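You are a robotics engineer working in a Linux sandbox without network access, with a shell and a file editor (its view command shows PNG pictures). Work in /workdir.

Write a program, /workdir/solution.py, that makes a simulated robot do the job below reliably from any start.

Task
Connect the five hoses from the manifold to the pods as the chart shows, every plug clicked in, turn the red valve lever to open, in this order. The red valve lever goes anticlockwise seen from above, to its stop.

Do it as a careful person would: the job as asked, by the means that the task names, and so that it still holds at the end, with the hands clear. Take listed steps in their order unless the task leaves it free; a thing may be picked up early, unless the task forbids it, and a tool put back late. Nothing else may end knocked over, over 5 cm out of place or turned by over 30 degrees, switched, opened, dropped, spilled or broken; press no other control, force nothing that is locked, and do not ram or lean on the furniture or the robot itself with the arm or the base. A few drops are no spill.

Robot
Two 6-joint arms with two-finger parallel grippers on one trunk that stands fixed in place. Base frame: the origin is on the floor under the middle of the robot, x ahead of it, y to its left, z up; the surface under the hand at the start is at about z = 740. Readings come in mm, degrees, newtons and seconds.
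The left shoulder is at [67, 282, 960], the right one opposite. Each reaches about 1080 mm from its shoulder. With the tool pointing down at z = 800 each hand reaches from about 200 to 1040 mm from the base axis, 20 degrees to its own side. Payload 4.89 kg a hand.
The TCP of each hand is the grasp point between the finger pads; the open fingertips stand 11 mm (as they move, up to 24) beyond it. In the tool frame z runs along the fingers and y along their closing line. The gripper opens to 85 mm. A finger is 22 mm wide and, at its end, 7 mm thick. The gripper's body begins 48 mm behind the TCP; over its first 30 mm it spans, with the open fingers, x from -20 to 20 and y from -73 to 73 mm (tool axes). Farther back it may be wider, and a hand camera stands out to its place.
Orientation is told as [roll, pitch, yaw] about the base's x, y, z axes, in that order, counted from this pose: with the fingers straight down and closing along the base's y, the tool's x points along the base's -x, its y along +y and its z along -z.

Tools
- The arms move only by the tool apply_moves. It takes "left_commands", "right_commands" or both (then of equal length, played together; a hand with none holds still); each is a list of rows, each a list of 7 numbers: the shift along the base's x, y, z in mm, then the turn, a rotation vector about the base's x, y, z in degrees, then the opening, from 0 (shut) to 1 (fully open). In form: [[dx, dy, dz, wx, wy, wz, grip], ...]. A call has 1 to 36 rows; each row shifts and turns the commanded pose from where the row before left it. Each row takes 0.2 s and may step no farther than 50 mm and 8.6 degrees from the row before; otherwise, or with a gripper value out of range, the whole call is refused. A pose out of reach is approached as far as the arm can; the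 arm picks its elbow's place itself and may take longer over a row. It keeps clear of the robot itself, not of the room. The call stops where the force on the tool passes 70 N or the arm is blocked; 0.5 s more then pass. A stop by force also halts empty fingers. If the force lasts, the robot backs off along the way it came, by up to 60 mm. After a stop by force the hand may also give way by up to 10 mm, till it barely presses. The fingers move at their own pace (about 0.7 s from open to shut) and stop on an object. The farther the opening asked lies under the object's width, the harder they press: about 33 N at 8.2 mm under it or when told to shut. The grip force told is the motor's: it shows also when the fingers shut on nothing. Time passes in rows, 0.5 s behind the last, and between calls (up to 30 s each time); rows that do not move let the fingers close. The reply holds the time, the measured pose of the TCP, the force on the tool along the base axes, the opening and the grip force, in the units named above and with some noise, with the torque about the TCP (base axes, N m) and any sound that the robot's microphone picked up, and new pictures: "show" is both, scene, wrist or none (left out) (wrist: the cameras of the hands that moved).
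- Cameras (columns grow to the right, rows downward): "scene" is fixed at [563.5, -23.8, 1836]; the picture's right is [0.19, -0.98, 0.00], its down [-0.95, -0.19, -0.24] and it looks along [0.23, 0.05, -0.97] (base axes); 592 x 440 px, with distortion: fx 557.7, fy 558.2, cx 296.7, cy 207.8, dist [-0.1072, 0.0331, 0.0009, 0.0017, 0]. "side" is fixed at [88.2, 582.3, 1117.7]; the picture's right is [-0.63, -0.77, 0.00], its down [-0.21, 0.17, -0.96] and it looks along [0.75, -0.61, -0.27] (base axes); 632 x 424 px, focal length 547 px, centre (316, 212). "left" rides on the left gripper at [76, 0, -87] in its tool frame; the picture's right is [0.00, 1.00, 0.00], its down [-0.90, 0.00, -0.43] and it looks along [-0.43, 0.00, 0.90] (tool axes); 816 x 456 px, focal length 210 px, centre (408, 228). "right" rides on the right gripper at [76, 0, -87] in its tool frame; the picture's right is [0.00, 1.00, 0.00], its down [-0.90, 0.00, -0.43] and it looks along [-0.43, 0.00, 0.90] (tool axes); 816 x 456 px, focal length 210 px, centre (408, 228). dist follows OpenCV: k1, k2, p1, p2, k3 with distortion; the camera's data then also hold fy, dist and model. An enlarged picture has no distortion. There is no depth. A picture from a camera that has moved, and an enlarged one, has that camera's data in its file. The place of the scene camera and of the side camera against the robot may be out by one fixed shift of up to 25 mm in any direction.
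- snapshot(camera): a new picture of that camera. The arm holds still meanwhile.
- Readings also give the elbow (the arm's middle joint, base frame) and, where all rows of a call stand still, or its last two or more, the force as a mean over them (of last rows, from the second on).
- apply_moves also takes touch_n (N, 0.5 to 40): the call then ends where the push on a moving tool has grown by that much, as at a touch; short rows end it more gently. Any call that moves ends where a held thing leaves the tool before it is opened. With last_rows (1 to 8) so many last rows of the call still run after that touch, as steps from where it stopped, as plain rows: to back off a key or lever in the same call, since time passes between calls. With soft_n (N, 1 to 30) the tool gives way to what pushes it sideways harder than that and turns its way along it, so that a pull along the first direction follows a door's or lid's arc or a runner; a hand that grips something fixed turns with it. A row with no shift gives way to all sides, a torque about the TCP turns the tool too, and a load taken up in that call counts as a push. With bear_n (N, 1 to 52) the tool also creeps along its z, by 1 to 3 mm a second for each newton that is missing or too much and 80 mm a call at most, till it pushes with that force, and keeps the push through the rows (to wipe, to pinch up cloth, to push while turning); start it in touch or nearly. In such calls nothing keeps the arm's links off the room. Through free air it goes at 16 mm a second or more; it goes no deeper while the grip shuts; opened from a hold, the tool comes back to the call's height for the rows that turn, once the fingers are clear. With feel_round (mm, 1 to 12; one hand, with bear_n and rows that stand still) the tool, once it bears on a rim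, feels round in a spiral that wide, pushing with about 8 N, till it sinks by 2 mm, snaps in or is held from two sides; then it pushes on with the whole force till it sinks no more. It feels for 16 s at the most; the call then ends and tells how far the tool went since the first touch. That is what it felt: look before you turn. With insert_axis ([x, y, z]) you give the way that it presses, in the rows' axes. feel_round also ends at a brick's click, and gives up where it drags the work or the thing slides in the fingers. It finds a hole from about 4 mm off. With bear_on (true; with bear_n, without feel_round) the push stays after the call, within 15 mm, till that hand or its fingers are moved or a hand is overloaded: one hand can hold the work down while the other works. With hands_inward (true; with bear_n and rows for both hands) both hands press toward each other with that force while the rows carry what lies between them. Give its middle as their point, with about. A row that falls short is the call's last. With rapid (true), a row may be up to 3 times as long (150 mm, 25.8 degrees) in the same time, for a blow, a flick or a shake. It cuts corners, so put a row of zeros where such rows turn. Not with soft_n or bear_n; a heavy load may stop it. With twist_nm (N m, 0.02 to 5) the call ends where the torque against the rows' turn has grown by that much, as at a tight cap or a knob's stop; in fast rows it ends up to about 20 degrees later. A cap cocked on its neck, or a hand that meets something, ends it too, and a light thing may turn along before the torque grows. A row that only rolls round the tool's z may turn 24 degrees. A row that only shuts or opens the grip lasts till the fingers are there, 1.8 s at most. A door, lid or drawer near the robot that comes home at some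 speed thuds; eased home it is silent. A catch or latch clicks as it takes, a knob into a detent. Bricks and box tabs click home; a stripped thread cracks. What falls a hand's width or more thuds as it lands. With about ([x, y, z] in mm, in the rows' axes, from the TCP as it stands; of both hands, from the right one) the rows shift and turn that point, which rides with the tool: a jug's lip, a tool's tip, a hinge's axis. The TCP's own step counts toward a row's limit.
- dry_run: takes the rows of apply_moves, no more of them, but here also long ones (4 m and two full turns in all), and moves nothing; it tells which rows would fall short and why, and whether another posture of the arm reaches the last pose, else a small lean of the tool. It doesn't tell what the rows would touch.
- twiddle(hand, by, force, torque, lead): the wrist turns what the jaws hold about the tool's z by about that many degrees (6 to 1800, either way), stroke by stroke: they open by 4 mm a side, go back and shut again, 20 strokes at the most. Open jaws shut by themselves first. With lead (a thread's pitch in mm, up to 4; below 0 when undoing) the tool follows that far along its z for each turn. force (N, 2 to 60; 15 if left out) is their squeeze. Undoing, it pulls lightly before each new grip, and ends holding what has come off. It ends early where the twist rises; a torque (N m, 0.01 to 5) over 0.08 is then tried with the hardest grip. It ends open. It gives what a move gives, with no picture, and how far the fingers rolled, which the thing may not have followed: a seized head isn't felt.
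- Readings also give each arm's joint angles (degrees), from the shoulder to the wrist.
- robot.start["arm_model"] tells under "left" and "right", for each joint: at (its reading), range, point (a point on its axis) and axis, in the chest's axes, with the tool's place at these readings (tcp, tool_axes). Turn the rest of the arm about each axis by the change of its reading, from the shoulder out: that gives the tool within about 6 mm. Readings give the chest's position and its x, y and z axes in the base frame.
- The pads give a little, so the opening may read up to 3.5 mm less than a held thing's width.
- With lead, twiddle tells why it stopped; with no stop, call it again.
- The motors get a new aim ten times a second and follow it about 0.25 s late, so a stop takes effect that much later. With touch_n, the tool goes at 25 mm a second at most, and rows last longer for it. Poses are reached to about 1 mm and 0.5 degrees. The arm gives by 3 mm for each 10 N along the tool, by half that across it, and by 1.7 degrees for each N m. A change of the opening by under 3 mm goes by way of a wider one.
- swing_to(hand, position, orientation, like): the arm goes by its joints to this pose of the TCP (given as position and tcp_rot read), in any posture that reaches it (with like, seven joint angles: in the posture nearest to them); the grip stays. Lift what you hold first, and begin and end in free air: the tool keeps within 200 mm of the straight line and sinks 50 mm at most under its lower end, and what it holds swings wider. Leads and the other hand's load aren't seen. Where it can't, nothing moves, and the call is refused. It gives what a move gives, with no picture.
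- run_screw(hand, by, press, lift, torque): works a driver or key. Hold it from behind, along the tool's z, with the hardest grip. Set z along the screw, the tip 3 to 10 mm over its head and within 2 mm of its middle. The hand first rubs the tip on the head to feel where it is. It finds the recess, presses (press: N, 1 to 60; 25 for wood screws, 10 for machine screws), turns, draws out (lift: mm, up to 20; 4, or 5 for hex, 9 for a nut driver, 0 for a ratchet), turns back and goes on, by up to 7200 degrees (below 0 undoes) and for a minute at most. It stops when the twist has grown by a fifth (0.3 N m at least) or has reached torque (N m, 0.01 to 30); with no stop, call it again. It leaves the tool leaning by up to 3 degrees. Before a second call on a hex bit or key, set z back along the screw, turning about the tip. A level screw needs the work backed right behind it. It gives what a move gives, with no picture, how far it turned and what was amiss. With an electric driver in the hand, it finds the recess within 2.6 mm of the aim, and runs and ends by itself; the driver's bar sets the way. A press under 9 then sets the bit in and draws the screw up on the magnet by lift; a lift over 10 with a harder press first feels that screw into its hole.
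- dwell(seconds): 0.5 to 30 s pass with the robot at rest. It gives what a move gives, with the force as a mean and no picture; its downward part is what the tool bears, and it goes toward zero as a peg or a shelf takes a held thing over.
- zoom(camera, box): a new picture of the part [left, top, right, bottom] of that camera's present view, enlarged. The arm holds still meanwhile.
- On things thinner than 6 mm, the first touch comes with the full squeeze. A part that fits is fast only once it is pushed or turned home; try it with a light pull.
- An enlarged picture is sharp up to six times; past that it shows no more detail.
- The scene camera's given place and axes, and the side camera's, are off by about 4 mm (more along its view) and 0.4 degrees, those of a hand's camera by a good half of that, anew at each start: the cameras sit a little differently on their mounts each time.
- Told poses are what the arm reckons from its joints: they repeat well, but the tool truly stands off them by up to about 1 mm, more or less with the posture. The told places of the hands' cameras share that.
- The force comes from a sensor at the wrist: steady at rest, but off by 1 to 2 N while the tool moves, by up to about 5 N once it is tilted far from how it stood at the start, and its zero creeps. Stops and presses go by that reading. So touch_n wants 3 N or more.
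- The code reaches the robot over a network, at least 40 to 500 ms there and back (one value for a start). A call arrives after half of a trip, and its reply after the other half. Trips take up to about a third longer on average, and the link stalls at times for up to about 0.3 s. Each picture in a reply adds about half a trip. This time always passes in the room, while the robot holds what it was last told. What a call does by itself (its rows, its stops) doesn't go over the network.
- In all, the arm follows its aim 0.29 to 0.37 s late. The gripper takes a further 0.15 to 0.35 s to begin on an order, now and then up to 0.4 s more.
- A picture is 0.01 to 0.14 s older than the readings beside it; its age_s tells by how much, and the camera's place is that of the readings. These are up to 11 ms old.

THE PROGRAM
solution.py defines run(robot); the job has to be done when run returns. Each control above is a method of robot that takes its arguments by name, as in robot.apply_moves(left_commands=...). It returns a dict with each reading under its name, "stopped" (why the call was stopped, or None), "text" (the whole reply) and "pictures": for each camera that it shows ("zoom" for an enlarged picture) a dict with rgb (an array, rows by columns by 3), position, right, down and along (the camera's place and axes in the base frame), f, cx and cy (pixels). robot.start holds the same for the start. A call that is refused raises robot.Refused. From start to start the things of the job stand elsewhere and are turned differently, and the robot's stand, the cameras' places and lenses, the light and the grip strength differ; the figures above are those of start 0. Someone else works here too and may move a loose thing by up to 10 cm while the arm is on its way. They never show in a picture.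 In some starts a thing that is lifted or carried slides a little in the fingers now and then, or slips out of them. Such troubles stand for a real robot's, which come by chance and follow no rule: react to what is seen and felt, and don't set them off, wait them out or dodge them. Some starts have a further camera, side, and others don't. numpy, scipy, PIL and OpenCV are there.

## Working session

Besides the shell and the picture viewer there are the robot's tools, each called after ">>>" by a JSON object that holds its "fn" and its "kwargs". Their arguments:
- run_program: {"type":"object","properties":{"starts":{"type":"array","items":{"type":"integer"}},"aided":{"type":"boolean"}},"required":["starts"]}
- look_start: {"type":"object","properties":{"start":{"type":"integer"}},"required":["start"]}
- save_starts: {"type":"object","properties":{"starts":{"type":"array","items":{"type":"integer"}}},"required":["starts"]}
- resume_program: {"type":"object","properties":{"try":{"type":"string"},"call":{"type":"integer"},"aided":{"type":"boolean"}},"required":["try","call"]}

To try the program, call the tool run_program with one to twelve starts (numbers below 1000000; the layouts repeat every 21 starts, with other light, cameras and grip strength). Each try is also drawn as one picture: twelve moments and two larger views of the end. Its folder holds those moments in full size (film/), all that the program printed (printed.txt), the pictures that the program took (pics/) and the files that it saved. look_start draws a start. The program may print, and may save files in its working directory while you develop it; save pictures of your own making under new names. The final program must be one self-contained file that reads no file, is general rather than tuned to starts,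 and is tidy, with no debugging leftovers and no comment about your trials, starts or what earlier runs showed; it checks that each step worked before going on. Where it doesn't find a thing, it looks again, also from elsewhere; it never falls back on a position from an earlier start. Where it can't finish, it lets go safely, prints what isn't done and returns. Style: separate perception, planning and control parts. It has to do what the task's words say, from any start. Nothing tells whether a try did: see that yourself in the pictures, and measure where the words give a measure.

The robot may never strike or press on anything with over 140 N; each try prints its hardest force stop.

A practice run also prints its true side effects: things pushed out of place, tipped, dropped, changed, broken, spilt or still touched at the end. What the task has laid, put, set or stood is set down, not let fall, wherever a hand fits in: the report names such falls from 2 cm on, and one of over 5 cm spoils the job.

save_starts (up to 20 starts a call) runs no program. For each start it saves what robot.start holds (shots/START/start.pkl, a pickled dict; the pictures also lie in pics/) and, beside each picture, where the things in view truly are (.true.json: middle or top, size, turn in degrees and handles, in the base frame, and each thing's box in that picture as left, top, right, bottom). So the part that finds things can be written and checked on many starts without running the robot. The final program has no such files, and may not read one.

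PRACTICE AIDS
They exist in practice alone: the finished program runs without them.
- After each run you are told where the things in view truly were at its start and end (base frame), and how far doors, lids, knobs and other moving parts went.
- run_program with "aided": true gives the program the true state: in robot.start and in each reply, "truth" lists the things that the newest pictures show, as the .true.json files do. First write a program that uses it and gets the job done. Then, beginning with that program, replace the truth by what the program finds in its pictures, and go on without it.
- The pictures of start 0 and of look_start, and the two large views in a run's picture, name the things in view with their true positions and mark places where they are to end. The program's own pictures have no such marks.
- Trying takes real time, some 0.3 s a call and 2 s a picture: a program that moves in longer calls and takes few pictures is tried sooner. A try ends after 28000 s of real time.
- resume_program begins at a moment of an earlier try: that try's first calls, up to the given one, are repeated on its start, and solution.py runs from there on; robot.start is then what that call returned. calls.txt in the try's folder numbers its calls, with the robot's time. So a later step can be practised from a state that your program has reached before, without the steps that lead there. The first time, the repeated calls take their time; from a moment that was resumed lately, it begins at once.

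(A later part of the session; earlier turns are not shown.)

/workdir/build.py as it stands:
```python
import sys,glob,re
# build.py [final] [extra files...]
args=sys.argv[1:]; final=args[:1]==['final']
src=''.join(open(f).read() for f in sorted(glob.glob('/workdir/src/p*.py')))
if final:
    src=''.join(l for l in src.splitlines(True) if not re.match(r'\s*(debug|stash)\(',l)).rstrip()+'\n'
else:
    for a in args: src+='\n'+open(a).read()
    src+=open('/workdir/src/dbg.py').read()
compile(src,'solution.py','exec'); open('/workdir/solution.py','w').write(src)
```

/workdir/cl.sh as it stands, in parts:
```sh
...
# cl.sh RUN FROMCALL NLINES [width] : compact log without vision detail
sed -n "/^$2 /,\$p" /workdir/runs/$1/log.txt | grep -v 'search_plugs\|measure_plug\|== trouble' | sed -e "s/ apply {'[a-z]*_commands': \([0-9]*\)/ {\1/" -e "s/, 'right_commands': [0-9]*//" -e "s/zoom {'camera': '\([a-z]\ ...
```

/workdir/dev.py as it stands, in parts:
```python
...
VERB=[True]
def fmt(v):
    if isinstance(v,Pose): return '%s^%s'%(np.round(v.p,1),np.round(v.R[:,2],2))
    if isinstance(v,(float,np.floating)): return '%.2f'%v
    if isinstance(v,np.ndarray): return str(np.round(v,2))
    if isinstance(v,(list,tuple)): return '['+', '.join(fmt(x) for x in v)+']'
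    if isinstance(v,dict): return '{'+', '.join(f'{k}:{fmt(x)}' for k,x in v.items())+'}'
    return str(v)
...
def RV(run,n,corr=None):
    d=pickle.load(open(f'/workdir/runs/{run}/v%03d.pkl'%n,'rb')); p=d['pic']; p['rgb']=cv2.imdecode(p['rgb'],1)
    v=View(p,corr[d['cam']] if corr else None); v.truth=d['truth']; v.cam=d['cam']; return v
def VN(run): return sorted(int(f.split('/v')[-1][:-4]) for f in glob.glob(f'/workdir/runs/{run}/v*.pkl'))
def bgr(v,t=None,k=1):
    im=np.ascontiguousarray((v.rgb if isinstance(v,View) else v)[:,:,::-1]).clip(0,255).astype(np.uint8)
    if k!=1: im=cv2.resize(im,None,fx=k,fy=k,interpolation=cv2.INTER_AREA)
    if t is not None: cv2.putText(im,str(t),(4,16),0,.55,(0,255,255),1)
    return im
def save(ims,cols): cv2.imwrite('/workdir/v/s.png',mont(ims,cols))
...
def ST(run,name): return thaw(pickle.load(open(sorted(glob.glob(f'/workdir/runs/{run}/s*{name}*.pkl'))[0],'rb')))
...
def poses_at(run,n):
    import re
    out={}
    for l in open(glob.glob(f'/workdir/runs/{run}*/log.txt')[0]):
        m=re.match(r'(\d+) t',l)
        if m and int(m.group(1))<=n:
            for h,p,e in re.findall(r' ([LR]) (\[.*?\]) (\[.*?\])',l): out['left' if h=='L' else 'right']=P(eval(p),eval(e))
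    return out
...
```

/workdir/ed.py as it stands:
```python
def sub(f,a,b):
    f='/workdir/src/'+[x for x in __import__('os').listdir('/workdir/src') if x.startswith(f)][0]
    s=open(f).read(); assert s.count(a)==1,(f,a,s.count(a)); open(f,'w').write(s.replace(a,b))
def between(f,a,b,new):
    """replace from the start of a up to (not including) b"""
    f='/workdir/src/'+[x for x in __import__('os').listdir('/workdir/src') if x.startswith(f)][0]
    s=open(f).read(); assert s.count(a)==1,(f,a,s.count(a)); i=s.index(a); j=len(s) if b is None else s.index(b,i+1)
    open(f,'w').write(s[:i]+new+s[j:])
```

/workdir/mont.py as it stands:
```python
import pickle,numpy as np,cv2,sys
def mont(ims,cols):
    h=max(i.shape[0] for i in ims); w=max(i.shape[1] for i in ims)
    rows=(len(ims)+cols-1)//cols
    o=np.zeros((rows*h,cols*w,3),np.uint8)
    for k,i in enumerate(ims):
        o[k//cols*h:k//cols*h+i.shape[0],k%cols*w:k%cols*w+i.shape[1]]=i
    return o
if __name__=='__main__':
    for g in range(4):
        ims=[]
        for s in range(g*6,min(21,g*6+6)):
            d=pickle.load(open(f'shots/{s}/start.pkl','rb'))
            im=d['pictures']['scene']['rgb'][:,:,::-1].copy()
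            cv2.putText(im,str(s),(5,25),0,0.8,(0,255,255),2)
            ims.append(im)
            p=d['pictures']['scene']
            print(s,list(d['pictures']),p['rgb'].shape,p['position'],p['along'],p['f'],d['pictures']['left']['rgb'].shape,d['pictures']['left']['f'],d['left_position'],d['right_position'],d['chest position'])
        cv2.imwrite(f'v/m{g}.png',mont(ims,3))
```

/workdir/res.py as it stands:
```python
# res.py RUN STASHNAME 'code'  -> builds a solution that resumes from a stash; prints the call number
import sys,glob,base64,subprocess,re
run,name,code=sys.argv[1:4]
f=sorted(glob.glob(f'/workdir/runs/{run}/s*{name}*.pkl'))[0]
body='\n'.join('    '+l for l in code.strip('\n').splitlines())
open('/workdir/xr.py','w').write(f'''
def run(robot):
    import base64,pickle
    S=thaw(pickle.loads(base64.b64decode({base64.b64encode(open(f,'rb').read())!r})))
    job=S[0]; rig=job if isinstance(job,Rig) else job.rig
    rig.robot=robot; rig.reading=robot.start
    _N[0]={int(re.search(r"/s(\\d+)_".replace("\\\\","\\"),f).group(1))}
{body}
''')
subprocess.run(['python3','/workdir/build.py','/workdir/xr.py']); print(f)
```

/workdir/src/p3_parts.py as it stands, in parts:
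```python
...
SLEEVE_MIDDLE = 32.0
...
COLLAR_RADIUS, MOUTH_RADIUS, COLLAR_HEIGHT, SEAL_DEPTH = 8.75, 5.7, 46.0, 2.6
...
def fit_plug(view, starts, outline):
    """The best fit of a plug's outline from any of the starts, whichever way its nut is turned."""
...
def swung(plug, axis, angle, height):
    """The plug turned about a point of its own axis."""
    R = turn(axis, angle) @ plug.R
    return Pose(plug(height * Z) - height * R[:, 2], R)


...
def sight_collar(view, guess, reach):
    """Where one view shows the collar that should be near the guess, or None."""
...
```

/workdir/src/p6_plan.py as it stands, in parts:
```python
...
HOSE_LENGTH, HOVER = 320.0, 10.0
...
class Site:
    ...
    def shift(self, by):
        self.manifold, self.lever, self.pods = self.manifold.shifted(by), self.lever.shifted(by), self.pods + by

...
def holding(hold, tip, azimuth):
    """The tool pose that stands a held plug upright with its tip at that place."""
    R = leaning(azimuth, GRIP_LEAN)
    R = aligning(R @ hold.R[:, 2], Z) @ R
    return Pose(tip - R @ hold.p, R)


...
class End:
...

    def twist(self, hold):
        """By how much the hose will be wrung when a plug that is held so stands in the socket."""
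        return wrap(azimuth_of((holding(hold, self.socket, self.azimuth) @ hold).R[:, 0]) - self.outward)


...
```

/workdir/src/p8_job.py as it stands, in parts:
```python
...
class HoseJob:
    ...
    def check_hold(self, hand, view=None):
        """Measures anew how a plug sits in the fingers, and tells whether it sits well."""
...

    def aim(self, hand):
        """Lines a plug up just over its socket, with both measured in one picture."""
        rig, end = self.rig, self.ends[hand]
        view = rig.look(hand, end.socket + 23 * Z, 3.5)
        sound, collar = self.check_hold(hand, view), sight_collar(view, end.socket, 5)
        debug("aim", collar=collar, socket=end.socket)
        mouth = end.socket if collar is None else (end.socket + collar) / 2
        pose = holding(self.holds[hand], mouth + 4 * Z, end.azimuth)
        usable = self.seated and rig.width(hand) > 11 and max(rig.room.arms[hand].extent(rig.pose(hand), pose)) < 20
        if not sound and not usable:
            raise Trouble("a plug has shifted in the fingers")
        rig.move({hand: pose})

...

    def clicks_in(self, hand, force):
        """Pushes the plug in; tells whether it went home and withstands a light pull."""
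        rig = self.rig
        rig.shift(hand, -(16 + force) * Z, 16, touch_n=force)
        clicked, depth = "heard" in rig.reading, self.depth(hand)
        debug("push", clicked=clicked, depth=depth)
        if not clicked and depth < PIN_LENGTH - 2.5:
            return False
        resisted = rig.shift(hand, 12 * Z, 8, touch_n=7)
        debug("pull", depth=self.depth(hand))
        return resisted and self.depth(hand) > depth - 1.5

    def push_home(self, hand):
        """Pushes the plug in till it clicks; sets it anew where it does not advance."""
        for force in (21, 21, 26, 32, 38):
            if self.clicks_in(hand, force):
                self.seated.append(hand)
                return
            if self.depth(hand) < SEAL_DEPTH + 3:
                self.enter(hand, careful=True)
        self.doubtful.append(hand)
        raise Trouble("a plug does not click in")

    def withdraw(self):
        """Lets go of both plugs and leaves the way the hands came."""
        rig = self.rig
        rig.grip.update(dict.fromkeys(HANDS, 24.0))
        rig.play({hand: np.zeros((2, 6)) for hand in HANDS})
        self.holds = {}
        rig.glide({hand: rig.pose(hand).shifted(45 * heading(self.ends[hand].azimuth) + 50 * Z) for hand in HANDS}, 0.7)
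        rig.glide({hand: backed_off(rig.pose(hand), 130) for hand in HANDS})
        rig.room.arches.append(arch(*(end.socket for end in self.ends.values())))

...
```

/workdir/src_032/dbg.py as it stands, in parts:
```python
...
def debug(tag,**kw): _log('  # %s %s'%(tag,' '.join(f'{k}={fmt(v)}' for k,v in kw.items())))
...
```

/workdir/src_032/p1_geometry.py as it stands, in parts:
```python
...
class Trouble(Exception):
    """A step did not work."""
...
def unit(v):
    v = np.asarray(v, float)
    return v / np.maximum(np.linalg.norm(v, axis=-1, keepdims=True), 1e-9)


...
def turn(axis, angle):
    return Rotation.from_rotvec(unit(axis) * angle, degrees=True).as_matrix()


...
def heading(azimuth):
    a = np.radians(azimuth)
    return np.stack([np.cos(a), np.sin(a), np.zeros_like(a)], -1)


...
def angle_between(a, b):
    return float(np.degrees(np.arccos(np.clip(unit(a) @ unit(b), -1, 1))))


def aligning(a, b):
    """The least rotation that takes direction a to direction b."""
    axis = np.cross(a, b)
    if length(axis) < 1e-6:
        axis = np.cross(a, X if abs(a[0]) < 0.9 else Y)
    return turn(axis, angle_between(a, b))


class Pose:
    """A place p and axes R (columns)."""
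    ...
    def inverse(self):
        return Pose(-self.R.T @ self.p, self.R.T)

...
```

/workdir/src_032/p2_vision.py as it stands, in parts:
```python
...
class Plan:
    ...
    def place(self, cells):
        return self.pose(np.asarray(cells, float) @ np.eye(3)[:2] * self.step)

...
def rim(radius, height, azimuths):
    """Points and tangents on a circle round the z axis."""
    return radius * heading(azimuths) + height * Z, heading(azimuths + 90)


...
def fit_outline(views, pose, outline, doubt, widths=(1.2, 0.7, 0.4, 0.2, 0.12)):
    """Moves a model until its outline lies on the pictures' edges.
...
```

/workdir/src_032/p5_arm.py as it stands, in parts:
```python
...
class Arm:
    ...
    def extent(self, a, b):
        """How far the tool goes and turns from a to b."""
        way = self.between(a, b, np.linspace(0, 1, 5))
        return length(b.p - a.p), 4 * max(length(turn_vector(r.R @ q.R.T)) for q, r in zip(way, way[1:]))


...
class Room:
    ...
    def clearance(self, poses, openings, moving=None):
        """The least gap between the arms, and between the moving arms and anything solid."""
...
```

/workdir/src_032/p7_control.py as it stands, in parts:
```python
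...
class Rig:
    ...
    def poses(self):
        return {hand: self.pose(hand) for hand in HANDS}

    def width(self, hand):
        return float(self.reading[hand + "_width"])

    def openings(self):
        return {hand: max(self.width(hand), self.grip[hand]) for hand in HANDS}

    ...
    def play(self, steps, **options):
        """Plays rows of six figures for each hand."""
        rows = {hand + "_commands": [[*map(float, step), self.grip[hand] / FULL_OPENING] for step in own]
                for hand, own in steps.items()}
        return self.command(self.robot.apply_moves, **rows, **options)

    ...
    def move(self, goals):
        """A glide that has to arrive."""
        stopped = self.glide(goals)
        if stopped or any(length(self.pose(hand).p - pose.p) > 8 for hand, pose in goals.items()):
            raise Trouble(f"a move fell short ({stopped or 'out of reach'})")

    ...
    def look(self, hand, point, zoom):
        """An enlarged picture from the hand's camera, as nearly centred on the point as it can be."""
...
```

```bash
cd /workdir && sed -n '/^349 /,/^369 /p' runs/033_start98/log.txt | grep -v sight_collar | sed -e 's/stopped in row.*//' -e "s/apply {'[a-z]*_commands'//" | cut -c1-190; python3 - <<'EOF'
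from dev import *
run='033_start98'
save([bgr(RV(run,n),n,0.6) for n in (340,342,344,346,349,357)],3)
EOF
```

```text
349 zoom {'camera': 'right', 'box': [320, 207, 497, 306]}
  # measure_held support=0.64 hold=[19.4 -1.  46.6]^[-0.6   0.01 -0.8 ]
  # step twists={left:3.18, right:103.46} doubtful=[] giver=None
  == both_red
350 t772.8 : 13, 'right_commands': 13} L [761.1, -161.6, 1025.1] [-0.5, -36.3, -89.7] F[-0.8, 1.2, -1.1] w14.0/29.9 | R [647.2, -232.6, 1024.3] [5.2, -19.1, 47.1] F[-0.1, -0.1, -0.6] w14.3/2
351 t777.4 : 18, 'right_commands': 18} L [840.5, 265.0, 1025.4] [-0.5, -36.3, -89.7] F[-0.6, 1.8, -0.8] w14.0/29.7 | R [667.9, 164.7, 1024.2] [1.0, -37.3, -0.5] F[1.4, -3.3, -2.1] w14.3/29.8
352 t779.8 : 7, 'right_commands': 7} L [899.7, 249.1, 905.2] [0.1, -36.2, -89.7] F[-0.7, 2.1, -1.0] w14.0/30.2 | R [743.4, 164.5, 904.6] [0.9, -37.1, -0.6] F[0.7, -2.2, -1.7] w14.3/30.0 
353 t782.0 : 6, 'right_commands': 6} L [900.5, 215.2, 845.5] [0.0, -36.2, -90.2] F[-0.2, 1.9, -1.3] w14.0/29.6 | R [777.8, 164.9, 844.8] [0.8, -36.9, -0.6] F[0.6, -2.9, -1.2] w14.3/29.7 
354 zoom {'camera': 'left', 'box': [291, 169, 524, 299]}
  # measure_held support=0.72 hold=[19.6  0.5 45.5]^[-0.58 -0.01 -0.81]
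  # aim collar=[900.66 204.6  786.95] socket=[900.62 203.49 786.95]
355 t784.3 : 3} L [899.8, 214.3, 839.0] [-0.8, -35.6, -89.8] F[-0.1, 1.7, -0.9] w14.0/29.8 
356 t786.5 : 5, 'touch_n': 5} L [900.7, 214.9, 831.3] [-0.7, -35.6, -89.8] F[0.0, 2.0, -1.7] w14.0/29.7 
  # enter depth=4.11
357 zoom {'camera': 'right', 'box': [291, 170, 524, 300]}
  # measure_held support=0.73 hold=[21.4  0.2 46. ]^[-0.66 -0.   -0.75]
  # aim collar=[790.47 164.35 785.62] socket=[790.61 164.5  785.62]
358 t788.8 : 3} R [775.2, 164.2, 838.7] [-0.1, -41.5, 0.0] F[0.3, -3.5, -1.5] w14.3/29.5 
359 t790.9 : 5, 'touch_n': 5} R [775.7, 164.6, 832.5] [0.0, -41.6, 0.0] F[0.5, -3.3, -1.6] w14.3/29.5 
360 t801.3 : 3, 'bear_n': 10, 'feel_round': 4, 'insert_axis': [0, 0, -1]} R [776.0, 166.2, 824.5] [-2.3, -42.9, 2.2] F[1.0, -4.4, -1.8] w14.3/30.0 the right tool went since the first touch: 
  # enter depth=9.38
361 t804.4 : 16, 'touch_n': 21} L [900.6, 215.3, 821.8] [-0.7, -35.9, -89.9] F[-0.6, 0.7, -0.8] w14.3/30.3 heard: snap ; 
  # push clicked=True depth=13.56
362 t806.1 : 8, 'touch_n': 7} L [900.6, 215.0, 822.0] [-0.7, -35.5, -89.9] F[-1.5, 2.3, -2.9] w14.3/30.3 
  # pull depth=13.43
363 t808.7 : 16, 'touch_n': 21} R [775.5, 165.9, 823.9] [-2.4, -43.5, 2.1] F[2.4, -3.3, 0.0] w14.3/29.8 
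  # push clicked=False depth=9.81
364 t811.2 : 16, 'touch_n': 21} R [775.4, 165.8, 823.9] [-2.1, -43.6, 1.7] F[3.3, -3.2, -0.7] w14.3/30.4 
  # push clicked=False depth=9.79
365 t813.8 : 16, 'touch_n': 26} R [775.2, 165.9, 823.6] [-2.4, -43.8, 2.1] F[2.7, -2.9, 1.1] w14.3/29.7 
  # push clicked=False depth=10.03
366 t816.5 : 16, 'touch_n': 32} R [775.7, 166.2, 821.8] [-2.3, -43.7, 2.0] F[3.0, -4.0, 0.7] w14.3/29.5 
  # push clicked=False depth=11.86
367 t819.5 : 16, 'touch_n': 38} R [776.0, 165.7, 815.1] [-2.5, -43.8, 2.0] F[2.5, -3.7, 1.2] w14.3/29.9 heard: snap ; 
  # push clicked=True depth=18.53
368 t821.4 : 8, 'touch_n': 7} R [776.7, 165.5, 815.2] [-2.6, -42.9, 2.6] F[1.8, -2.9, -1.8] w14.3/29.3 
  # pull depth=18.67
369 t823.4 : 2, 'right_commands': 2} L [900.5, 215.1, 822.0] [-0.7, -35.6, -89.9] F[-0.4, 2.1, -0.9] w24.1/0.0 | R [775.8, 166.2, 815.7] [-2.7, -42.8, 2.8] F[1.6, -2.7, -0.7] w24.1/0.1 
```

View /workdir/v/s.png

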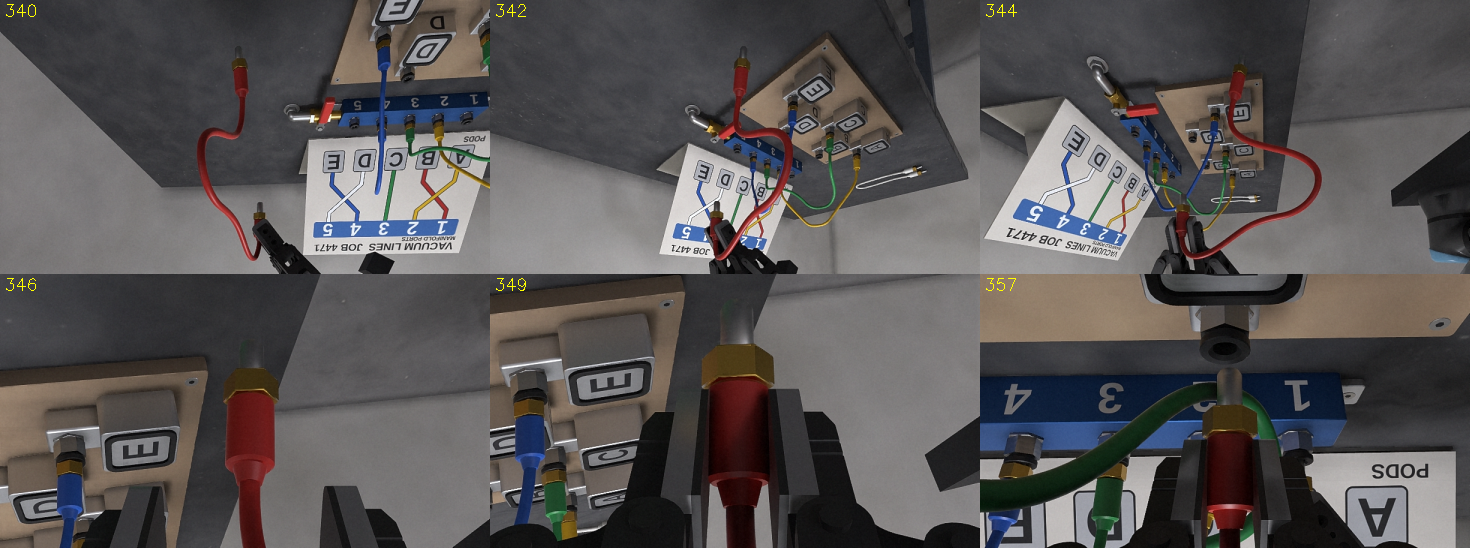

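```bash
cd /workdir && python3 - <<'EOF'
from ed import *
between('p8','    def aim(self, hand):','    def clicks_in(','''    def stand_upright(self, hand, tip, sound):
        """Stands a held plug upright with its tip at that place; a poor hold has to do once the other end is in."""
        rig, pose = self.rig, holding(self.holds[hand], tip, self.ends[hand].azimuth)
        usable = self.seated and rig.width(hand) > 11 and max(rig.room.arms[hand].extent(rig.pose(hand), pose)) < 20
        if not sound and not usable:
            raise Trouble("a plug has shifted in the fingers")
        rig.move({hand: pose})

    def aim(self, hand):
        """Lines a plug up just over its socket, with both measured in one picture."""
        socket = self.ends[hand].socket
        view = self.rig.look(hand, socket + 23 * Z, 3.5)
        sound, collar = self.check_hold(hand, view), sight_collar(view, socket, 5)
        debug("aim", collar=collar, socket=socket)
        self.stand_upright(hand, (socket if collar is None else (socket + collar) / 2) + 4 * Z, sound)

    def straighten(self, hand):
        """Rights a plug that has turned in the fingers while its pin was in the socket's mouth."""
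        sound = self.check_hold(hand)
        plug = self.rig.pose(hand) @ self.holds[hand]
        debug("straighten", plug=plug, sound=sound)
        if angle_between(plug.R[:, 2], Z) > 3:
            self.stand_upright(hand, plug.p, sound)

    def depth(self, hand):
        """How far the pin is in its socket."""
        return self.ends[hand].socket[2] - (self.rig.pose(hand) @ self.holds[hand]).p[2]

    def enter(self, hand, careful=False):
        """Puts the pin into the socket as far as the seal, feeling for the way in if it stops on the rim."""
        rig = self.rig
        for _ in range(3):
            if self.depth(hand) > -HOVER / 2:
                rig.shift(hand, (self.depth(hand) + HOVER) * Z, 6, touch_n=15)
            self.aim(hand)
            rig.shift(hand, -11.5 * Z, 5, touch_n=5)
            debug("touch", depth=self.depth(hand))
            if careful or self.depth(hand) < SEAL_DEPTH:
                rig.play({hand: np.zeros((3, 6))}, bear_n=10, feel_round=4, insert_axis=[0, 0, -1])
                self.straighten(hand)
                rig.shift(hand, -5 * Z, 3, touch_n=5)
            debug("enter", depth=self.depth(hand))
            if self.depth(hand) >= SEAL_DEPTH:
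                return
        self.doubtful.append(hand)
        raise Trouble("a pin does not find its socket")

''')
sub('p8','''            if self.depth(hand) < SEAL_DEPTH + 3:
                self.enter(hand, careful=True)
''','''            self.straighten(hand)
            if self.depth(hand) < SEAL_DEPTH + 4:
                self.enter(hand, careful=True)
''')
EOF
head -3 runs/033_start98/calls.txt | cut -c1-150; tail -2 runs/033_start98/calls.txt | cut -c1-150; python3 res.py 033_start98 both_red '
print(job.connect())
'
```

```text
1 3.5 s apply_moves
2 7.2 s apply_moves
3 7.5 s zoom
370 825.8 s apply_moves
371 828.2 s apply_moves
/workdir/runs/033_start98/s349_both_red.pkl
```

```bash
cd /workdir && python3 - <<'EOF'
from ed import *
between('p8','    def stand_upright(','    def depth(','''    def stand_upright(self, hand, tip):
        """Stands a held plug upright with its tip at that place."""
        rig, pose = self.rig, holding(self.holds[hand], tip, self.ends[hand].azimuth)
        if rig.width(hand) < 11 or rig.room.arms[hand].extent(rig.pose(hand), pose)[1] > 20:
            self.doubtful.append(hand)
            raise Trouble("a plug has shifted in the fingers")
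        rig.move({hand: pose})

    def aim(self, hand):
        """Lines a plug up just over its socket, with both measured in one picture."""
        socket = self.ends[hand].socket
        view = self.rig.look(hand, socket + 23 * Z, 3.5)
        if not self.check_hold(hand, view) and not self.seated:
            raise Trouble("a plug has shifted in the fingers")
        collar = sight_collar(view, socket, 5)
        debug("aim", collar=collar, socket=socket)
        self.stand_upright(hand, (socket if collar is None else (socket + collar) / 2) + 4 * Z)

    def straighten(self, hand):
        """Rights a plug that has turned in the fingers while its pin was in the socket's mouth."""
        self.check_hold(hand)
        plug = self.rig.pose(hand) @ self.holds[hand]
        debug("straighten", plug=plug)
        if angle_between(plug.R[:, 2], Z) > 3:
            self.stand_upright(hand, plug.p)

''')
EOF
python3 res.py 033_start98 both_red '
print(job.connect())
'
```

```text
/workdir/runs/033_start98/s349_both_red.pkl
```

>>> {"fn": "resume_program", "kwargs": {"try": "033_start98", "call": 349}}

```text
start 98: the program ran to its end; ended at 808 s after 17 calls; force stops 0; side effects: none; picture: runs/034_start98/film.png
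truly, at the start (base frame, mm): red hose middle [892.0, -146.0, 744.0]; red hose plug middle [786.0, -141.0, 747.0], turned -51.0 degrees; red hose plug middle [814.0, -174.0, 747.0], turned -50.0 degrees; yellow hose middle [877.0, 456.0, 744.0]; yellow hose plug middle [770.0, 447.0, 747.0], turned -74.0 degrees; yellow hose plug middle [783.0, 405.0, 747.0], turned -74.0 degrees; green hose middle [743.0, -191.0, 744.0]; green hose plug middle [637.0, -171.0, 747.0], turned -63.0 degrees; green hose plug middle [658.0, -210.0, 747.0], turned -62.0 degrees; blue hose middle [762.0, 357.0, 744.0]; blue hose plug middle [656.0, 371.0, 747.0], turned -86.0 degrees; blue hose plug middle [660.0, 327.0, 747.0], turned -86.0 degrees; white hose middle [781.0, 529.0, 744.0]; white hose plug middle [675.0, 546.0, 747.0], turned -87.0 degrees; white hose plug middle [677.0, 502.0, 747.0], turned -87.0 degrees; red valve lever middle [856.0, -70.0, 785.0], turned to 0.0 degrees (shut 0.0, open 90.0)
truly, at the end (base frame, mm): red hose middle [821.0, 192.0, 885.0]; red hose plug middle [900.0, 203.0, 795.0], turned -170.0 degrees; red hose plug middle [790.0, 163.0, 793.0], turned 94.0 degrees; yellow hose middle [816.0, 190.0, 889.0]; yellow hose plug middle [900.0, 151.0, 795.0], turned 180.0 degrees; yellow hose plug middle [729.0, 228.0, 793.0], turned 165.0 degrees; green hose middle [799.0, 139.0, 859.0]; green hose plug middle [900.0, 100.0, 796.0], turned 180.0 degrees; green hose plug middle [728.0, 100.0, 794.0], turned 123.0 degrees; blue hose middle [817.0, 0.0, 890.0]; blue hose plug middle [899.0, 46.0, 796.0], turned 170.0 degrees; blue hose plug middle [729.0, -28.0, 794.0], turned -153.0 degrees; white hose middle [781.0, 529.0, 744.0]; white hose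 plug middle [675.0, 546.0, 747.0], turned -87.0 degrees; white hose plug middle [677.0, 502.0, 747.0], turned -87.0 degrees; red valve lever middle [856.0, -70.0, 785.0], turned to 0.0 degrees (shut 0.0, open 90.0)
truly, parts that move: red valve lever turns from 0 (shut) to 90 (open) degrees: 0 at the start, 0 to 0 on the way, 0 at the end
True
real 55 s cpu 1 s
```

```bash
cd /workdir && sed -n '/^357 /,$p' runs/034_start98/log.txt | grep -v sight_collar | sed -e 's/stopped in row.*//' -e "s/apply {'[a-z]*_commands'//" | cut -c1-170 | head -30
```

```text
357 zoom {'camera': 'right', 'box': [292, 170, 525, 300]}
  # measure_held support=0.57 hold=[19.8 -0.  47.4]^[-0.61  0.01 -0.79]
  # aim collar=[790.53 164.46 785.62] socket=[790.61 164.5  785.62]
358 t788.7 : 3} R [777.5, 164.5, 839.1] [0.7, -37.3, -0.4] F[1.0, -3.2, -1.4] w14.3/29.6 
359 t791.1 : 5, 'touch_n': 5} R [778.0, 164.0, 830.4] [0.7, -37.4, -0.4] F[1.7, -3.3, -0.8] w14.3/29.7 
  # touch depth=4.88
  # enter depth=4.88
360 t794.2 : 16, 'touch_n': 21} L [900.7, 215.6, 821.9] [-0.4, -36.2, -90.1] F[-1.3, 1.1, 1.6] w14.3/30.0 heard: snap ; 
  # push clicked=True depth=13.65
361 t796.0 : 8, 'touch_n': 7} L [900.7, 215.4, 822.0] [-0.4, -36.0, -90.1] F[-0.8, 3.0, -2.9] w14.3/29.9 
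  # pull depth=13.58
362 t799.3 : 16, 'touch_n': 21} R [778.3, 164.1, 820.2] [0.6, -37.9, -0.6] F[3.2, -3.0, -1.0] w14.3/29.4 heard: snap ; 
  # push clicked=True depth=14.97
363 t801.1 : 8, 'touch_n': 7} R [778.4, 164.1, 820.3] [0.6, -37.7, -0.4] F[0.7, -3.0, -3.5] w14.3/29.3 
  # pull depth=14.92
364 t803.1 : 2, 'right_commands': 2} L [900.7, 215.5, 822.1] [-0.4, -36.1, -90.1] F[-0.5, 1.8, -1.5] w24.1/0.0 | R [778.4, 164.0, 820.4] [0.6, -37.7, -0.4] F[2.1, -3.4, -
365 t805.5 : 7, 'right_commands': 7} L [900.7, 260.1, 871.9] [-0.4, -36.1, -90.0] F[-0.3, 1.6, -0.9] w24.1/0.0 | R [733.9, 163.8, 870.6] [0.5, -37.8, -0.5] F[3.3, -4.1, -
366 t808.0 : 7, 'right_commands': 7} L [901.3, 337.2, 977.3] [-0.4, -36.1, -90.0] F[-0.1, 1.7, -1.0] w24.1/0.0 | R [653.9, 163.7, 972.9] [0.6, -37.7, -0.4] F[1.8, -3.5, -
  == done_red
```

```bash
cd /workdir && python3 res.py 033_start98 both_red '
globals()["sight_collar"]=lambda v,s,r: s+np.array([4.5,4.5,0])
print(job.connect())
'
```

```text
/workdir/runs/033_start98/s349_both_red.pkl
```

>>> {"fn": "resume_program", "kwargs": {"try": "033_start98", "call": 349}}

```text
start 98: the program ran to its end; ended at 843 s after 37 calls; force stops 0; side effects: none; picture: runs/035_start98/film.png
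truly, at the start (base frame, mm): red hose middle [892.0, -146.0, 744.0]; red hose plug middle [786.0, -141.0, 747.0], turned -51.0 degrees; red hose plug middle [814.0, -174.0, 747.0], turned -50.0 degrees; yellow hose middle [877.0, 456.0, 744.0]; yellow hose plug middle [770.0, 447.0, 747.0], turned -74.0 degrees; yellow hose plug middle [783.0, 405.0, 747.0], turned -74.0 degrees; green hose middle [743.0, -191.0, 744.0]; green hose plug middle [637.0, -171.0, 747.0], turned -63.0 degrees; green hose plug middle [658.0, -210.0, 747.0], turned -62.0 degrees; blue hose middle [762.0, 357.0, 744.0]; blue hose plug middle [656.0, 371.0, 747.0], turned -86.0 degrees; blue hose plug middle [660.0, 327.0, 747.0], turned -86.0 degrees; white hose middle [781.0, 529.0, 744.0]; white hose plug middle [675.0, 546.0, 747.0], turned -87.0 degrees; white hose plug middle [677.0, 502.0, 747.0], turned -87.0 degrees; red valve lever middle [856.0, -70.0, 785.0], turned to 0.0 degrees (shut 0.0, open 90.0)
truly, at the end (base frame, mm): red hose middle [817.0, 203.0, 882.0]; red hose plug middle [900.0, 203.0, 795.0], turned -171.0 degrees; red hose plug middle [790.0, 163.0, 800.0], turned 100.0 degrees; yellow hose middle [820.0, 197.0, 888.0]; yellow hose plug middle [900.0, 152.0, 795.0], turned 180.0 degrees; yellow hose plug middle [729.0, 228.0, 793.0], turned 165.0 degrees; green hose middle [810.0, 130.0, 826.0]; green hose plug middle [900.0, 99.0, 795.0], turned -174.0 degrees; green hose plug middle [729.0, 100.0, 793.0], turned 121.0 degrees; blue hose middle [817.0, 0.0, 890.0]; blue hose plug middle [899.0, 46.0, 796.0], turned 170.0 degrees; blue hose plug middle [729.0, -28.0, 794.0], turned -153.0 degrees; white hose middle [781.0, 529.0, 744.0]; white hose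 plug middle [675.0, 546.0, 747.0], turned -87.0 degrees; white hose plug middle [677.0, 502.0, 747.0], turned -87.0 degrees; red valve lever middle [856.0, -70.0, 785.0], turned to 0.0 degrees (shut 0.0, open 90.0)
truly, parts that move: red valve lever turns from 0 (shut) to 90 (open) degrees: 0 at the start, 0 to 0 on the way, 0 at the end
red hose: a plug does not click in
False
real 104 s cpu 3 s
```

```bash
cd /workdir && sed -n '/^354 /,$p' runs/035_start98/log.txt | grep -v 'sight_collar\|zoom' | sed -e 's/stopped in row.*//' -e "s/apply {'[a-z]*_commands'//" -e 's/ w14.*\/[0-9.]*//' -e "s/'insert_axis.*}//" -e 's/, /,/g'| cut -c1-140 | head -50
```

```text
  # measure_held support=0.69 hold=[19.6  0.6 45.2]^[-0.58 -0.01 -0.81]
  # aim collar=[905.12 207.99 786.95] socket=[900.62 203.49 786.95]
355 t784.1 : 3} L [903.3,215.9,838.8] [-0.6,-35.9,-89.5] F[-0.8,1.6,-1.4] 
356 t786.0 : 5,'touch_n': 5} L [903.1,215.5,835.1] [-0.7,-36.0,-89.4] F[-0.8,1.9,-0.6] 
  # touch depth=-0.02
357 t791.7 : 3,'bear_n': 10,'feel_round': 4, L [901.2,216.9,826.9] [-0.9,-37.5,-90.0] F[-0.7,0.9,-1.0] the left tool went since the first to
  # measure_held support=0.67 hold=[19.1  0.3 45.7]^[-0.56  0.01 -0.83]
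  # straighten plug=[900.8 204.2 779. ]^[0.02 0.06 1.  ]
359 t793.9 : 3} L [900.3,214.6,827.6] [0.4,-34.6,-90.3] F[-1.2,2.3,-0.5] 
360 t795.5 : 3,'touch_n': 5} L [900.2,214.6,827.6] [0.5,-34.6,-90.3] F[0.2,2.2,-0.2] 
  # enter depth=7.83
  # measure_held support=0.75 hold=[20.9  0.2 46.6]^[-0.64 -0.   -0.76]
  # aim collar=[795.11 169.   785.62] socket=[790.61 164.5  785.62]
362 t797.8 : 3} R [778.4,166.0,839.3] [-0.3,-40.2,-0.1] F[0.7,-2.5,-1.8] 
363 t800.0 : 5,'touch_n': 5} R [778.1,166.6,832.8] [-0.2,-40.4,-0.1] F[0.6,-3.7,-1.8] 
  # touch depth=1.87
364 t803.6 : 3,'bear_n': 10,'feel_round': 4, R [777.2,165.4,825.5] [-1.5,-41.8,0.7] F[2.1,-3.1,-1.1] the right tool went since the first tou
  # measure_held support=0.68 hold=[21.2 -0.  46.4]^[-0.66  0.   -0.76]
  # straighten plug=[792.4 164.3 776.8]^[-0.02  0.02  1.  ]
366 t805.9 : 3,'touch_n': 5} R [777.2,165.4,825.5] [-1.5,-41.9,0.7] F[1.6,-2.9,-1.7] 
  # enter depth=8.79
367 t808.7 : 16,'touch_n': 21} L [900.1,214.9,822.2] [0.5,-34.8,-90.5] F[-0.1,1.1,-0.9] heard: snap ; 
  # push clicked=True depth=13.19
368 t810.5 : 8,'touch_n': 7} L [900.1,214.6,822.4] [0.5,-34.5,-90.5] F[-1.3,2.5,-2.3] 
  # pull depth=13.04
369 t813.2 : 16,'touch_n': 21} R [776.7,165.4,824.8] [-1.6,-42.3,0.5] F[2.0,-3.7,0.0] 
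  # push clicked=False depth=9.38
  # measure_held support=0.57 hold=[20.2  0.  46.8]^[-0.61  0.   -0.79]
  # straighten plug=[793.3 164.2 776.6]^[-0.08  0.02  1.  ]
371 t815.4 : 3} R [780.6,164.4,826.1] [0.2,-37.4,0.0] F[2.0,-3.0,1.3] 
372 t817.8 : 16,'touch_n': 21} R [780.4,164.6,825.8] [0.0,-37.6,0.1] F[3.0,-3.1,-0.2] 
  # push clicked=False depth=9.22
  # measure_held support=0.68 hold=[21.1 -0.3 46.3]^[-0.66  0.01 -0.75]
  # straighten plug=[792.  164.3 776.2]^[0.07 0.01 1.  ]
374 t820.1 : 3} R [777.7,163.8,825.6] [0.9,-41.0,-0.3] F[4.6,-0.6,1.0] 
375 t822.7 : 16,'touch_n': 26} R [777.5,164.1,824.8] [0.9,-41.6,-0.4] F[1.8,-2.3,1.2] 
  # push clicked=False depth=9.48
  # measure_held support=0.56 hold=[20.6 -0.2 46.4]^[-0.62  0.01 -0.78]
  # straighten plug=[792.9 164.5 776.4]^[-0.06 -0.    1.  ]
377 t825.0 : 3} R [780.1,164.5,825.9] [0.3,-38.0,-0.4] F[1.2,-2.4,2.5] 
378 t827.7 : 16,'touch_n': 32} R [780.6,164.6,824.6] [0.4,-38.7,-0.6] F[1.4,-2.6,1.2] 
  # push clicked=False depth=10.12
  # measure_held support=0.68 hold=[21.  -0.4 45.1]^[-0.67  0.02 -0.74]
  # straighten plug=[792.4 164.4 776.3]^[0.06 0.01 1.  ]
380 t830.0 : 3} R [778.1,163.8,824.4] [1.6,-41.7,-0.7] F[5.6,0.5,2.8] 
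381 t833.0 : 16,'touch_n': 38} R [777.3,164.0,815.5] [1.5,-43.0,-0.9] F[3.1,-2.4,0.5] heard: snap ; 
  # push clicked=True depth=17.38
382 t835.5 : 8,'touch_n': 7} R [777.4,163.9,822.1] [1.3,-42.7,-0.8] F[1.5,-3.6,-1.7] 
  # pull depth=10.86
  # measure_held support=0.68 hold=[19.6 -0.1 42.7]^[-0.66  0.01 -0.75]
```

```bash
cd /workdir && python3 - <<'EOF'
from dev import *
run='035_start98'
print(VN(run))
save([bgr(RV(run,n),n,0.6) for n in (354,358,361,365,379,383)],3)
EOF
grep -n "^38[1-2] " runs/035_start98/log.txt | cut -c1-420
```

```text
[354, 358, 361, 365, 370, 373, 376, 379, 383]
60:381 t833.0 apply {'right_commands': 16, 'touch_n': 38} R [777.3, 164.0, 815.5] [1.5, -43.0, -0.9] F[3.1, -2.4, 0.5] w14.3/29.8 heard: snap ; stopped in row 11 (right hand): the force on the tool changed by as much as was asked; the commanded pose now lies on the row's line, as far along as the tool got
62:382 t835.5 apply {'right_commands': 8, 'touch_n': 7} R [777.4, 163.9, 822.1] [1.3, -42.7, -0.8] F[1.5, -3.6, -1.7] w14.3/29.5 stopped in row 8 (right hand): the force on the tool changed by as much as was asked; the commanded pose now lies on the row's line, as far along as the tool got
```

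View /workdir/v/s.png

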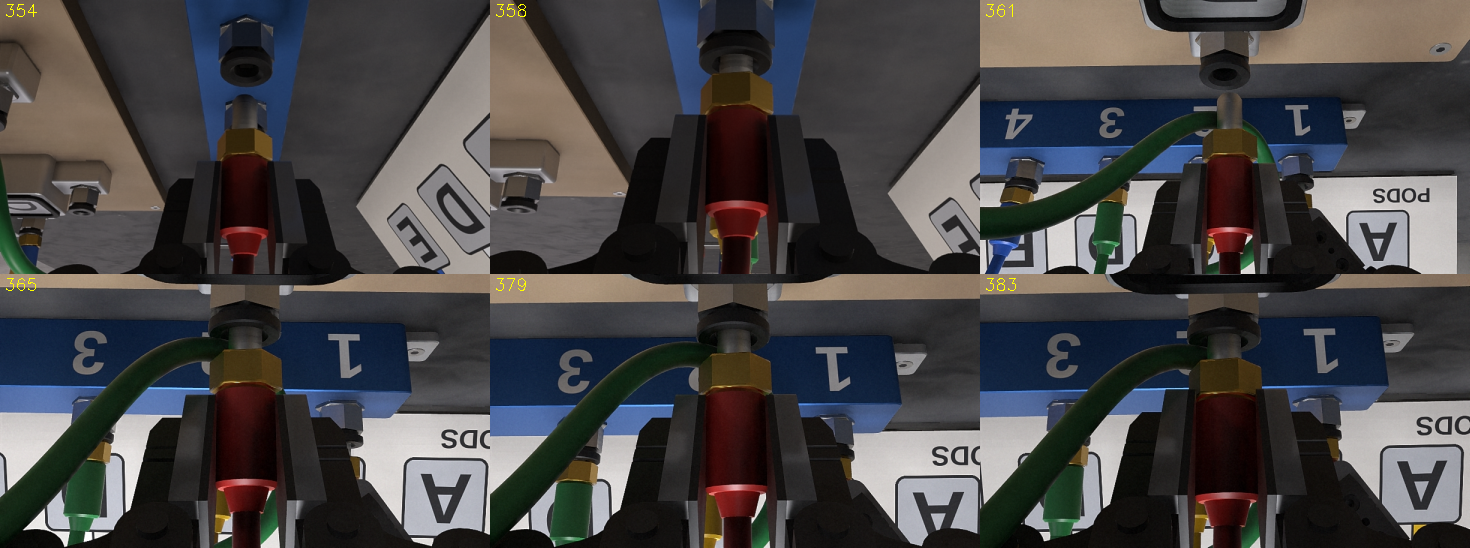

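```bash
cd /workdir && grep -h "# push clicked=False" runs/0{29,30,32}*/log.txt | awk '{print $4}' | tr '\n' ' '; echo; grep -c "# push clicked=False" runs/032*/log.txt | tr '\n' ' '; sed -n 110,194p src/p2_vision.py | grep -n "def fit_outline" -A40 | cut -d- -f2- | head -44; python3 - <<'EOF'
from dev import *
import time
VERB[0]=False
rig,site,links=ST('032_start98','known')
for run,n in (('034_start98',357),('035_start98',370),('035_start98',376),('035_start98',373)):
    v=RV(run,n,rig.correction); T=poses_at(run,n)['right']
    hold=Pose([21.1,0,46.4],aligning(Z,unit([-.66,0,-.75])))
    for leans in ((0,),(-6,0,6)):
        t=time.time()
        p,s=fit_plug(v,[T@swung(hold,Y,l,SLEEVE_MIDDLE) for l in leans],held_plug_outline)
        print(n,leans,fmt(T.inverse()@p),round(s,2),round(time.time()-t,2))
EOF
```

```text
depth=21.14 depth=3.89 depth=3.94 depth=4.24 depth=4.69 depth=20.92 depth=22.12 depth=5.78 depth=20.75 depth=20.99 depth=5.66 depth=20.93 depth=21.10 depth=5.50 depth=20.70 depth=20.72 depth=5.37 depth=20.80 depth=21.00 depth=6.04 depth=20.83 depth=20.82 depth=5.14 depth=20.81 depth=20.60 depth=5.50 depth=21.33 depth=21.26 depth=5.80 depth=21.34 depth=21.40 depth=5.28 depth=5.51 depth=23.13 depth=5.36 depth=21.06 depth=21.14 depth=5.37 depth=20.64 depth=20.79 depth=5.45 depth=21.75 depth=22.03 depth=4.89 depth=8.43 depth=21.89 depth=5.77 depth=21.19 depth=21.01 depth=5.09 depth=7.64 depth=22.30 depth=5.20 depth=20.55 depth=21.03 depth=5.62 depth=20.95 depth=21.24 depth=5.54 depth=3.30 depth=3.52 depth=16.64 depth=4.40 depth=7.63 depth=26.04 depth=4.73 depth=7.84 depth=23.44 depth=4.22 depth=5.83 depth=24.05 depth=4.15 depth=5.50 depth=21.26 depth=4.39 depth=5.95 depth=24.64 depth=4.41 depth=5.46 depth=22.30 depth=4.70 depth=5.14 depth=19.85 depth=4.31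 depth=5.29 depth=22.60 depth=4.68 depth=7.21 depth=23.72 depth=4.65 depth=5.00 depth=20.80 depth=5.12 depth=6.61 depth=22.70 depth=4.76 depth=6.38 depth=25.06 depth=2.97 depth=3.37 depth=3.67 depth=3.23 depth=3.92 depth=8.33 depth=3.02 depth=3.70 depth=7.16 depth=7.44 depth=8.54 depth=11.62 depth=11.96 depth=12.44 depth=13.46 depth=11.20 depth=12.25 
runs/032_start119/log.txt:3 runs/032_start42/log.txt:4 runs/032_start43/log.txt:0 runs/032_start46/log.txt:0 runs/032_start49/log.txt:2 runs/032_start52/log.txt:0 runs/032_start60/log.txt:0 runs/032_start98/log.txt:0 61:def fit_outline(views, pose, outline, doubt, widths=(1.2, 0.7, 0.4, 0.2, 0.12)):
    """Moves a model until its outline lies on the pictures' edges.

    doubt tells how far each of the pose's six figures may be out. Returns the pose and the share
    of the outline that found an edge.
    """
    start, stiffness = pose, np.diag(1 / np.square(np.asarray(doubt, float)))
    for width in widths:
        found = [(*edge_profiles(view, pose, outline, 3 * width), max(width, 0.7 / view.scale(pose.p)))
                 for view in views]
        gone = start.inverse() @ pose
        gone, step = np.append(gone.p, turn_vector(gone.R)), np.zeros(6)
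        for _ in range(8):
            matrix, vector, support = stiffness.copy(), -stiffness @ gone, []
            for offsets, strengths, follows, sigma in found:
                weights = strengths * np.exp(-0.5 * ((offsets - (follows @ step)[:, None]) / sigma) ** 2)
                total = weights.sum(1) + 1e-9
                trust = total / (total + 0.25) / (3 * sigma) ** 2
                matrix += follows.T @ (follows * trust[:, None])
                vector += follows.T @ (trust * (weights * offsets).sum(1) / total)
                support.append(weights.max(1))
            step = np.linalg.solve(matrix, vector)
        pose = pose.nudged(step)
    return pose, float(np.concatenate(support).mean())

357 (0,) [19.9  0.1 47.4]^[-0.61  0.01 -0.79] 0.57 0.08
357 (-6, 0, 6) [19.8  0.1 47.5]^[-0.61  0.01 -0.79] 0.57 0.16
370 (0,) [21.1  0.  46.7]^[-0.65 -0.   -0.76] 0.64 0.08
370 (-6, 0, 6) [21.2  0.  46.6]^[-0.65 -0.   -0.76] 0.64 0.18
376 (0,) [20.6 -0.2 46.4]^[-0.62  0.01 -0.78] 0.56 0.08
376 (-6, 0, 6) [20.6 -0.2 46.4]^[-0.62  0.01 -0.78] 0.56 0.19
373 (0,) [21.1 -0.3 46.3]^[-0.66  0.01 -0.75] 0.69 0.09
373 (-6, 0, 6) [21.1 -0.3 46.3]^[-0.66  0.01 -0.75] 0.68 0.19
```

```bash
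cd /workdir && python3 - <<'EOF'
from dev import *
VERB[0]=False
rig,site,links=ST('032_start98','known')
for run,n in (('034_start98',357),('035_start98',376)):
    v=RV(run,n,rig.correction); T=poses_at(run,n)['right']
    hold=Pose([21.1,0,46.4],aligning(Z,unit([-.66,0,-.75])))
    doubt=(3.5,)*3+(10,10,15)
    for W in ((1.2,.7,.35),(.7,.35),(.5,.35)):
        out=[]
        for roll in range(0,60,15):
            p,s=fit_outline([v],T@hold@Pose(R=turn(Z,roll)),held_plug_outline,doubt,W)
            q,s2=fit_outline([v],p,held_plug_outline,doubt,(.25,.15,.12))
            q2,s3=fit_outline([v],q,held_plug_outline,doubt,(.4,.25,.15,.12))
            out.append('%.2f %.2f(%.2f) %.2f(%.2f)'%(s,s2,(T.inverse()@q).R[0,2],s3,(T.inverse()@q2).R[0,2]))
        print(n,W[0],' | '.join(out))
EOF
```

```text
357 1.2 0.56 0.55(-0.61) 0.57(-0.61) | 0.69 0.57(-0.61) 0.57(-0.61) | 0.68 0.57(-0.61) 0.57(-0.61) | 0.68 0.57(-0.61) 0.57(-0.61)
357 0.7 0.56 0.56(-0.61) 0.57(-0.61) | 0.61 0.57(-0.61) 0.57(-0.61) | 0.68 0.57(-0.61) 0.57(-0.61) | 0.69 0.57(-0.61) 0.57(-0.61)
357 0.5 0.56 0.57(-0.61) 0.57(-0.61) | 0.64 0.57(-0.61) 0.57(-0.61) | 0.69 0.57(-0.61) 0.57(-0.61) | 0.70 0.57(-0.61) 0.57(-0.61)
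376 1.2 0.68 0.47(-0.63) 0.56(-0.62) | 0.68 0.53(-0.62) 0.56(-0.62) | 0.76 0.56(-0.62) 0.56(-0.62) | 0.76 0.56(-0.62) 0.56(-0.62)
376 0.7 0.68 0.47(-0.63) 0.56(-0.62) | 0.69 0.53(-0.62) 0.56(-0.62) | 0.76 0.56(-0.62) 0.56(-0.62) | 0.76 0.56(-0.62) 0.56(-0.62)
376 0.5 0.63 0.56(-0.62) 0.56(-0.62) | 0.70 0.53(-0.62) 0.56(-0.62) | 0.76 0.56(-0.62) 0.56(-0.62) | 0.77 0.56(-0.62) 0.56(-0.62)
```

```bash
cd /workdir && python3 - <<'EOF'
from ed import *
sub('p8','angle_between(plug.R[:, 2], Z) > 3:','angle_between(plug.R[:, 2], Z) > 7:')
sub('p8','''            if self.depth(hand) > -HOVER / 2:
                rig.shift(hand, (self.depth(hand) + HOVER) * Z, 6, touch_n=15)
            self.aim(hand)
''','''            if not self.draw_out(hand):
                return
            self.aim(hand)
''')
sub('p8','''    def enter(self, hand, careful=False):''','''    def draw_out(self, hand):
        """Lifts the pin clear of its socket; tells whether it came."""
        if self.depth(hand) > -HOVER / 2:
            self.rig.shift(hand, (self.depth(hand) + HOVER) * Z, 6, touch_n=15)
        return self.depth(hand) < 0

    def enter(self, hand, careful=False):''')
between('p8','    def push_home(','    def withdraw(','''    def set_anew(self, hand, aside):
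        """Takes a plug out and brings it down by another way: it may be askew or have another hose under its nut."""
        rig = self.rig
        self.straighten(hand)
        on_rim, stops = self.depth(hand) < SEAL_DEPTH + 3, self.ends[hand].detour(self.holds[hand], aside)
        if self.draw_out(hand):
            if all(rig.room.clearance({**rig.poses(), hand: stop}, rig.openings(), [hand]) > 0 for stop in stops[:-1]):
                for stop in stops:
                    rig.move({hand: stop})
            self.enter(hand, careful=on_rim)

    def push_home(self, hand):
        """Pushes the plug in till it clicks."""
        for force, aside in ((21, None), (24, 0), (27, 25), (32, -25), (38, 0), (44, None)):
            if aside is not None:
                self.set_anew(hand, aside)
            if self.clicks_in(hand, force):
                self.seated.append(hand)
                return
        self.doubtful.append(hand)
        raise Trouble("a plug does not click in")

''')
sub('p6','''    def twist(self, hold):''','''    def detour(self, hold, aside):
        """The tool's stops back up from the socket and down again, from above or from that far aside."""
        lean = heading(self.azimuth)
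        offsets = 40 * Z + 35 * lean, 100 * Z + 35 * lean, 100 * Z + aside * heading(self.azimuth + 90), HOVER * Z
        return [holding(hold, self.socket + offset, self.azimuth) for offset in offsets]

    def twist(self, hold):''')
EOF
python3 res.py 033_start98 both_red '
globals()["sight_collar"]=lambda v,s,r: s+np.array([4.5,4.5,0])
print(job.connect())
'
```

```text
/workdir/runs/033_start98/s349_both_red.pkl
```

>>> {"fn": "resume_program", "kwargs": {"try": "033_start98", "call": 349}}

```text
start 98: the program ran to its end; ended at 1084 s after 133 calls; force stops 0; side effects: none; picture: runs/036_start98/film.png
truly, at the start (base frame, mm): red hose middle [892.0, -146.0, 744.0]; red hose plug middle [786.0, -141.0, 747.0], turned -51.0 degrees; red hose plug middle [814.0, -174.0, 747.0], turned -50.0 degrees; yellow hose middle [877.0, 456.0, 744.0]; yellow hose plug middle [770.0, 447.0, 747.0], turned -74.0 degrees; yellow hose plug middle [783.0, 405.0, 747.0], turned -74.0 degrees; green hose middle [743.0, -191.0, 744.0]; green hose plug middle [637.0, -171.0, 747.0], turned -63.0 degrees; green hose plug middle [658.0, -210.0, 747.0], turned -62.0 degrees; blue hose middle [762.0, 357.0, 744.0]; blue hose plug middle [656.0, 371.0, 747.0], turned -86.0 degrees; blue hose plug middle [660.0, 327.0, 747.0], turned -86.0 degrees; white hose middle [781.0, 529.0, 744.0]; white hose plug middle [675.0, 546.0, 747.0], turned -87.0 degrees; white hose plug middle [677.0, 502.0, 747.0], turned -87.0 degrees; red valve lever middle [856.0, -70.0, 785.0], turned to 0.0 degrees (shut 0.0, open 90.0)
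truly, at the end (base frame, mm): red hose middle [819.0, 195.0, 883.0]; red hose plug middle [900.0, 204.0, 795.0], turned -163.0 degrees; red hose plug middle [790.0, 163.0, 793.0], turned 93.0 degrees; yellow hose middle [817.0, 192.0, 889.0]; yellow hose plug middle [900.0, 152.0, 795.0], turned 180.0 degrees; yellow hose plug middle [729.0, 228.0, 793.0], turned 165.0 degrees; green hose middle [799.0, 139.0, 858.0]; green hose plug middle [900.0, 100.0, 796.0], turned 180.0 degrees; green hose plug middle [728.0, 100.0, 794.0], turned 123.0 degrees; blue hose middle [817.0, 0.0, 890.0]; blue hose plug middle [899.0, 46.0, 796.0], turned 170.0 degrees; blue hose plug middle [729.0, -28.0, 794.0], turned -153.0 degrees; white hose middle [781.0, 529.0, 744.0]; white hose plug middle [675.0, 546.0, 747.0], turned -87.0 degrees; white hose plug middle [677.0, 502.0, 747.0], turned -87.0 degrees; red valve lever middle [856.0, -70.0, 785.0], turned to -0.0 degrees (shut 0.0, open 90.0)
truly, parts that move: red valve lever turns from 0 (shut) to 90 (open) degrees: 0 at the start, 0 to 0 on the way, -0 at the end
red hose: a move fell short (stopped in row 7 (left hand): the held thing left the tool; the commanded pose is now the measured one)
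red hose: no free way to the sockets
red hose: no free way to the sockets
red hose: no free way to the sockets
red hose: a plug was lost from view
True
real 333 s cpu 30 s
```

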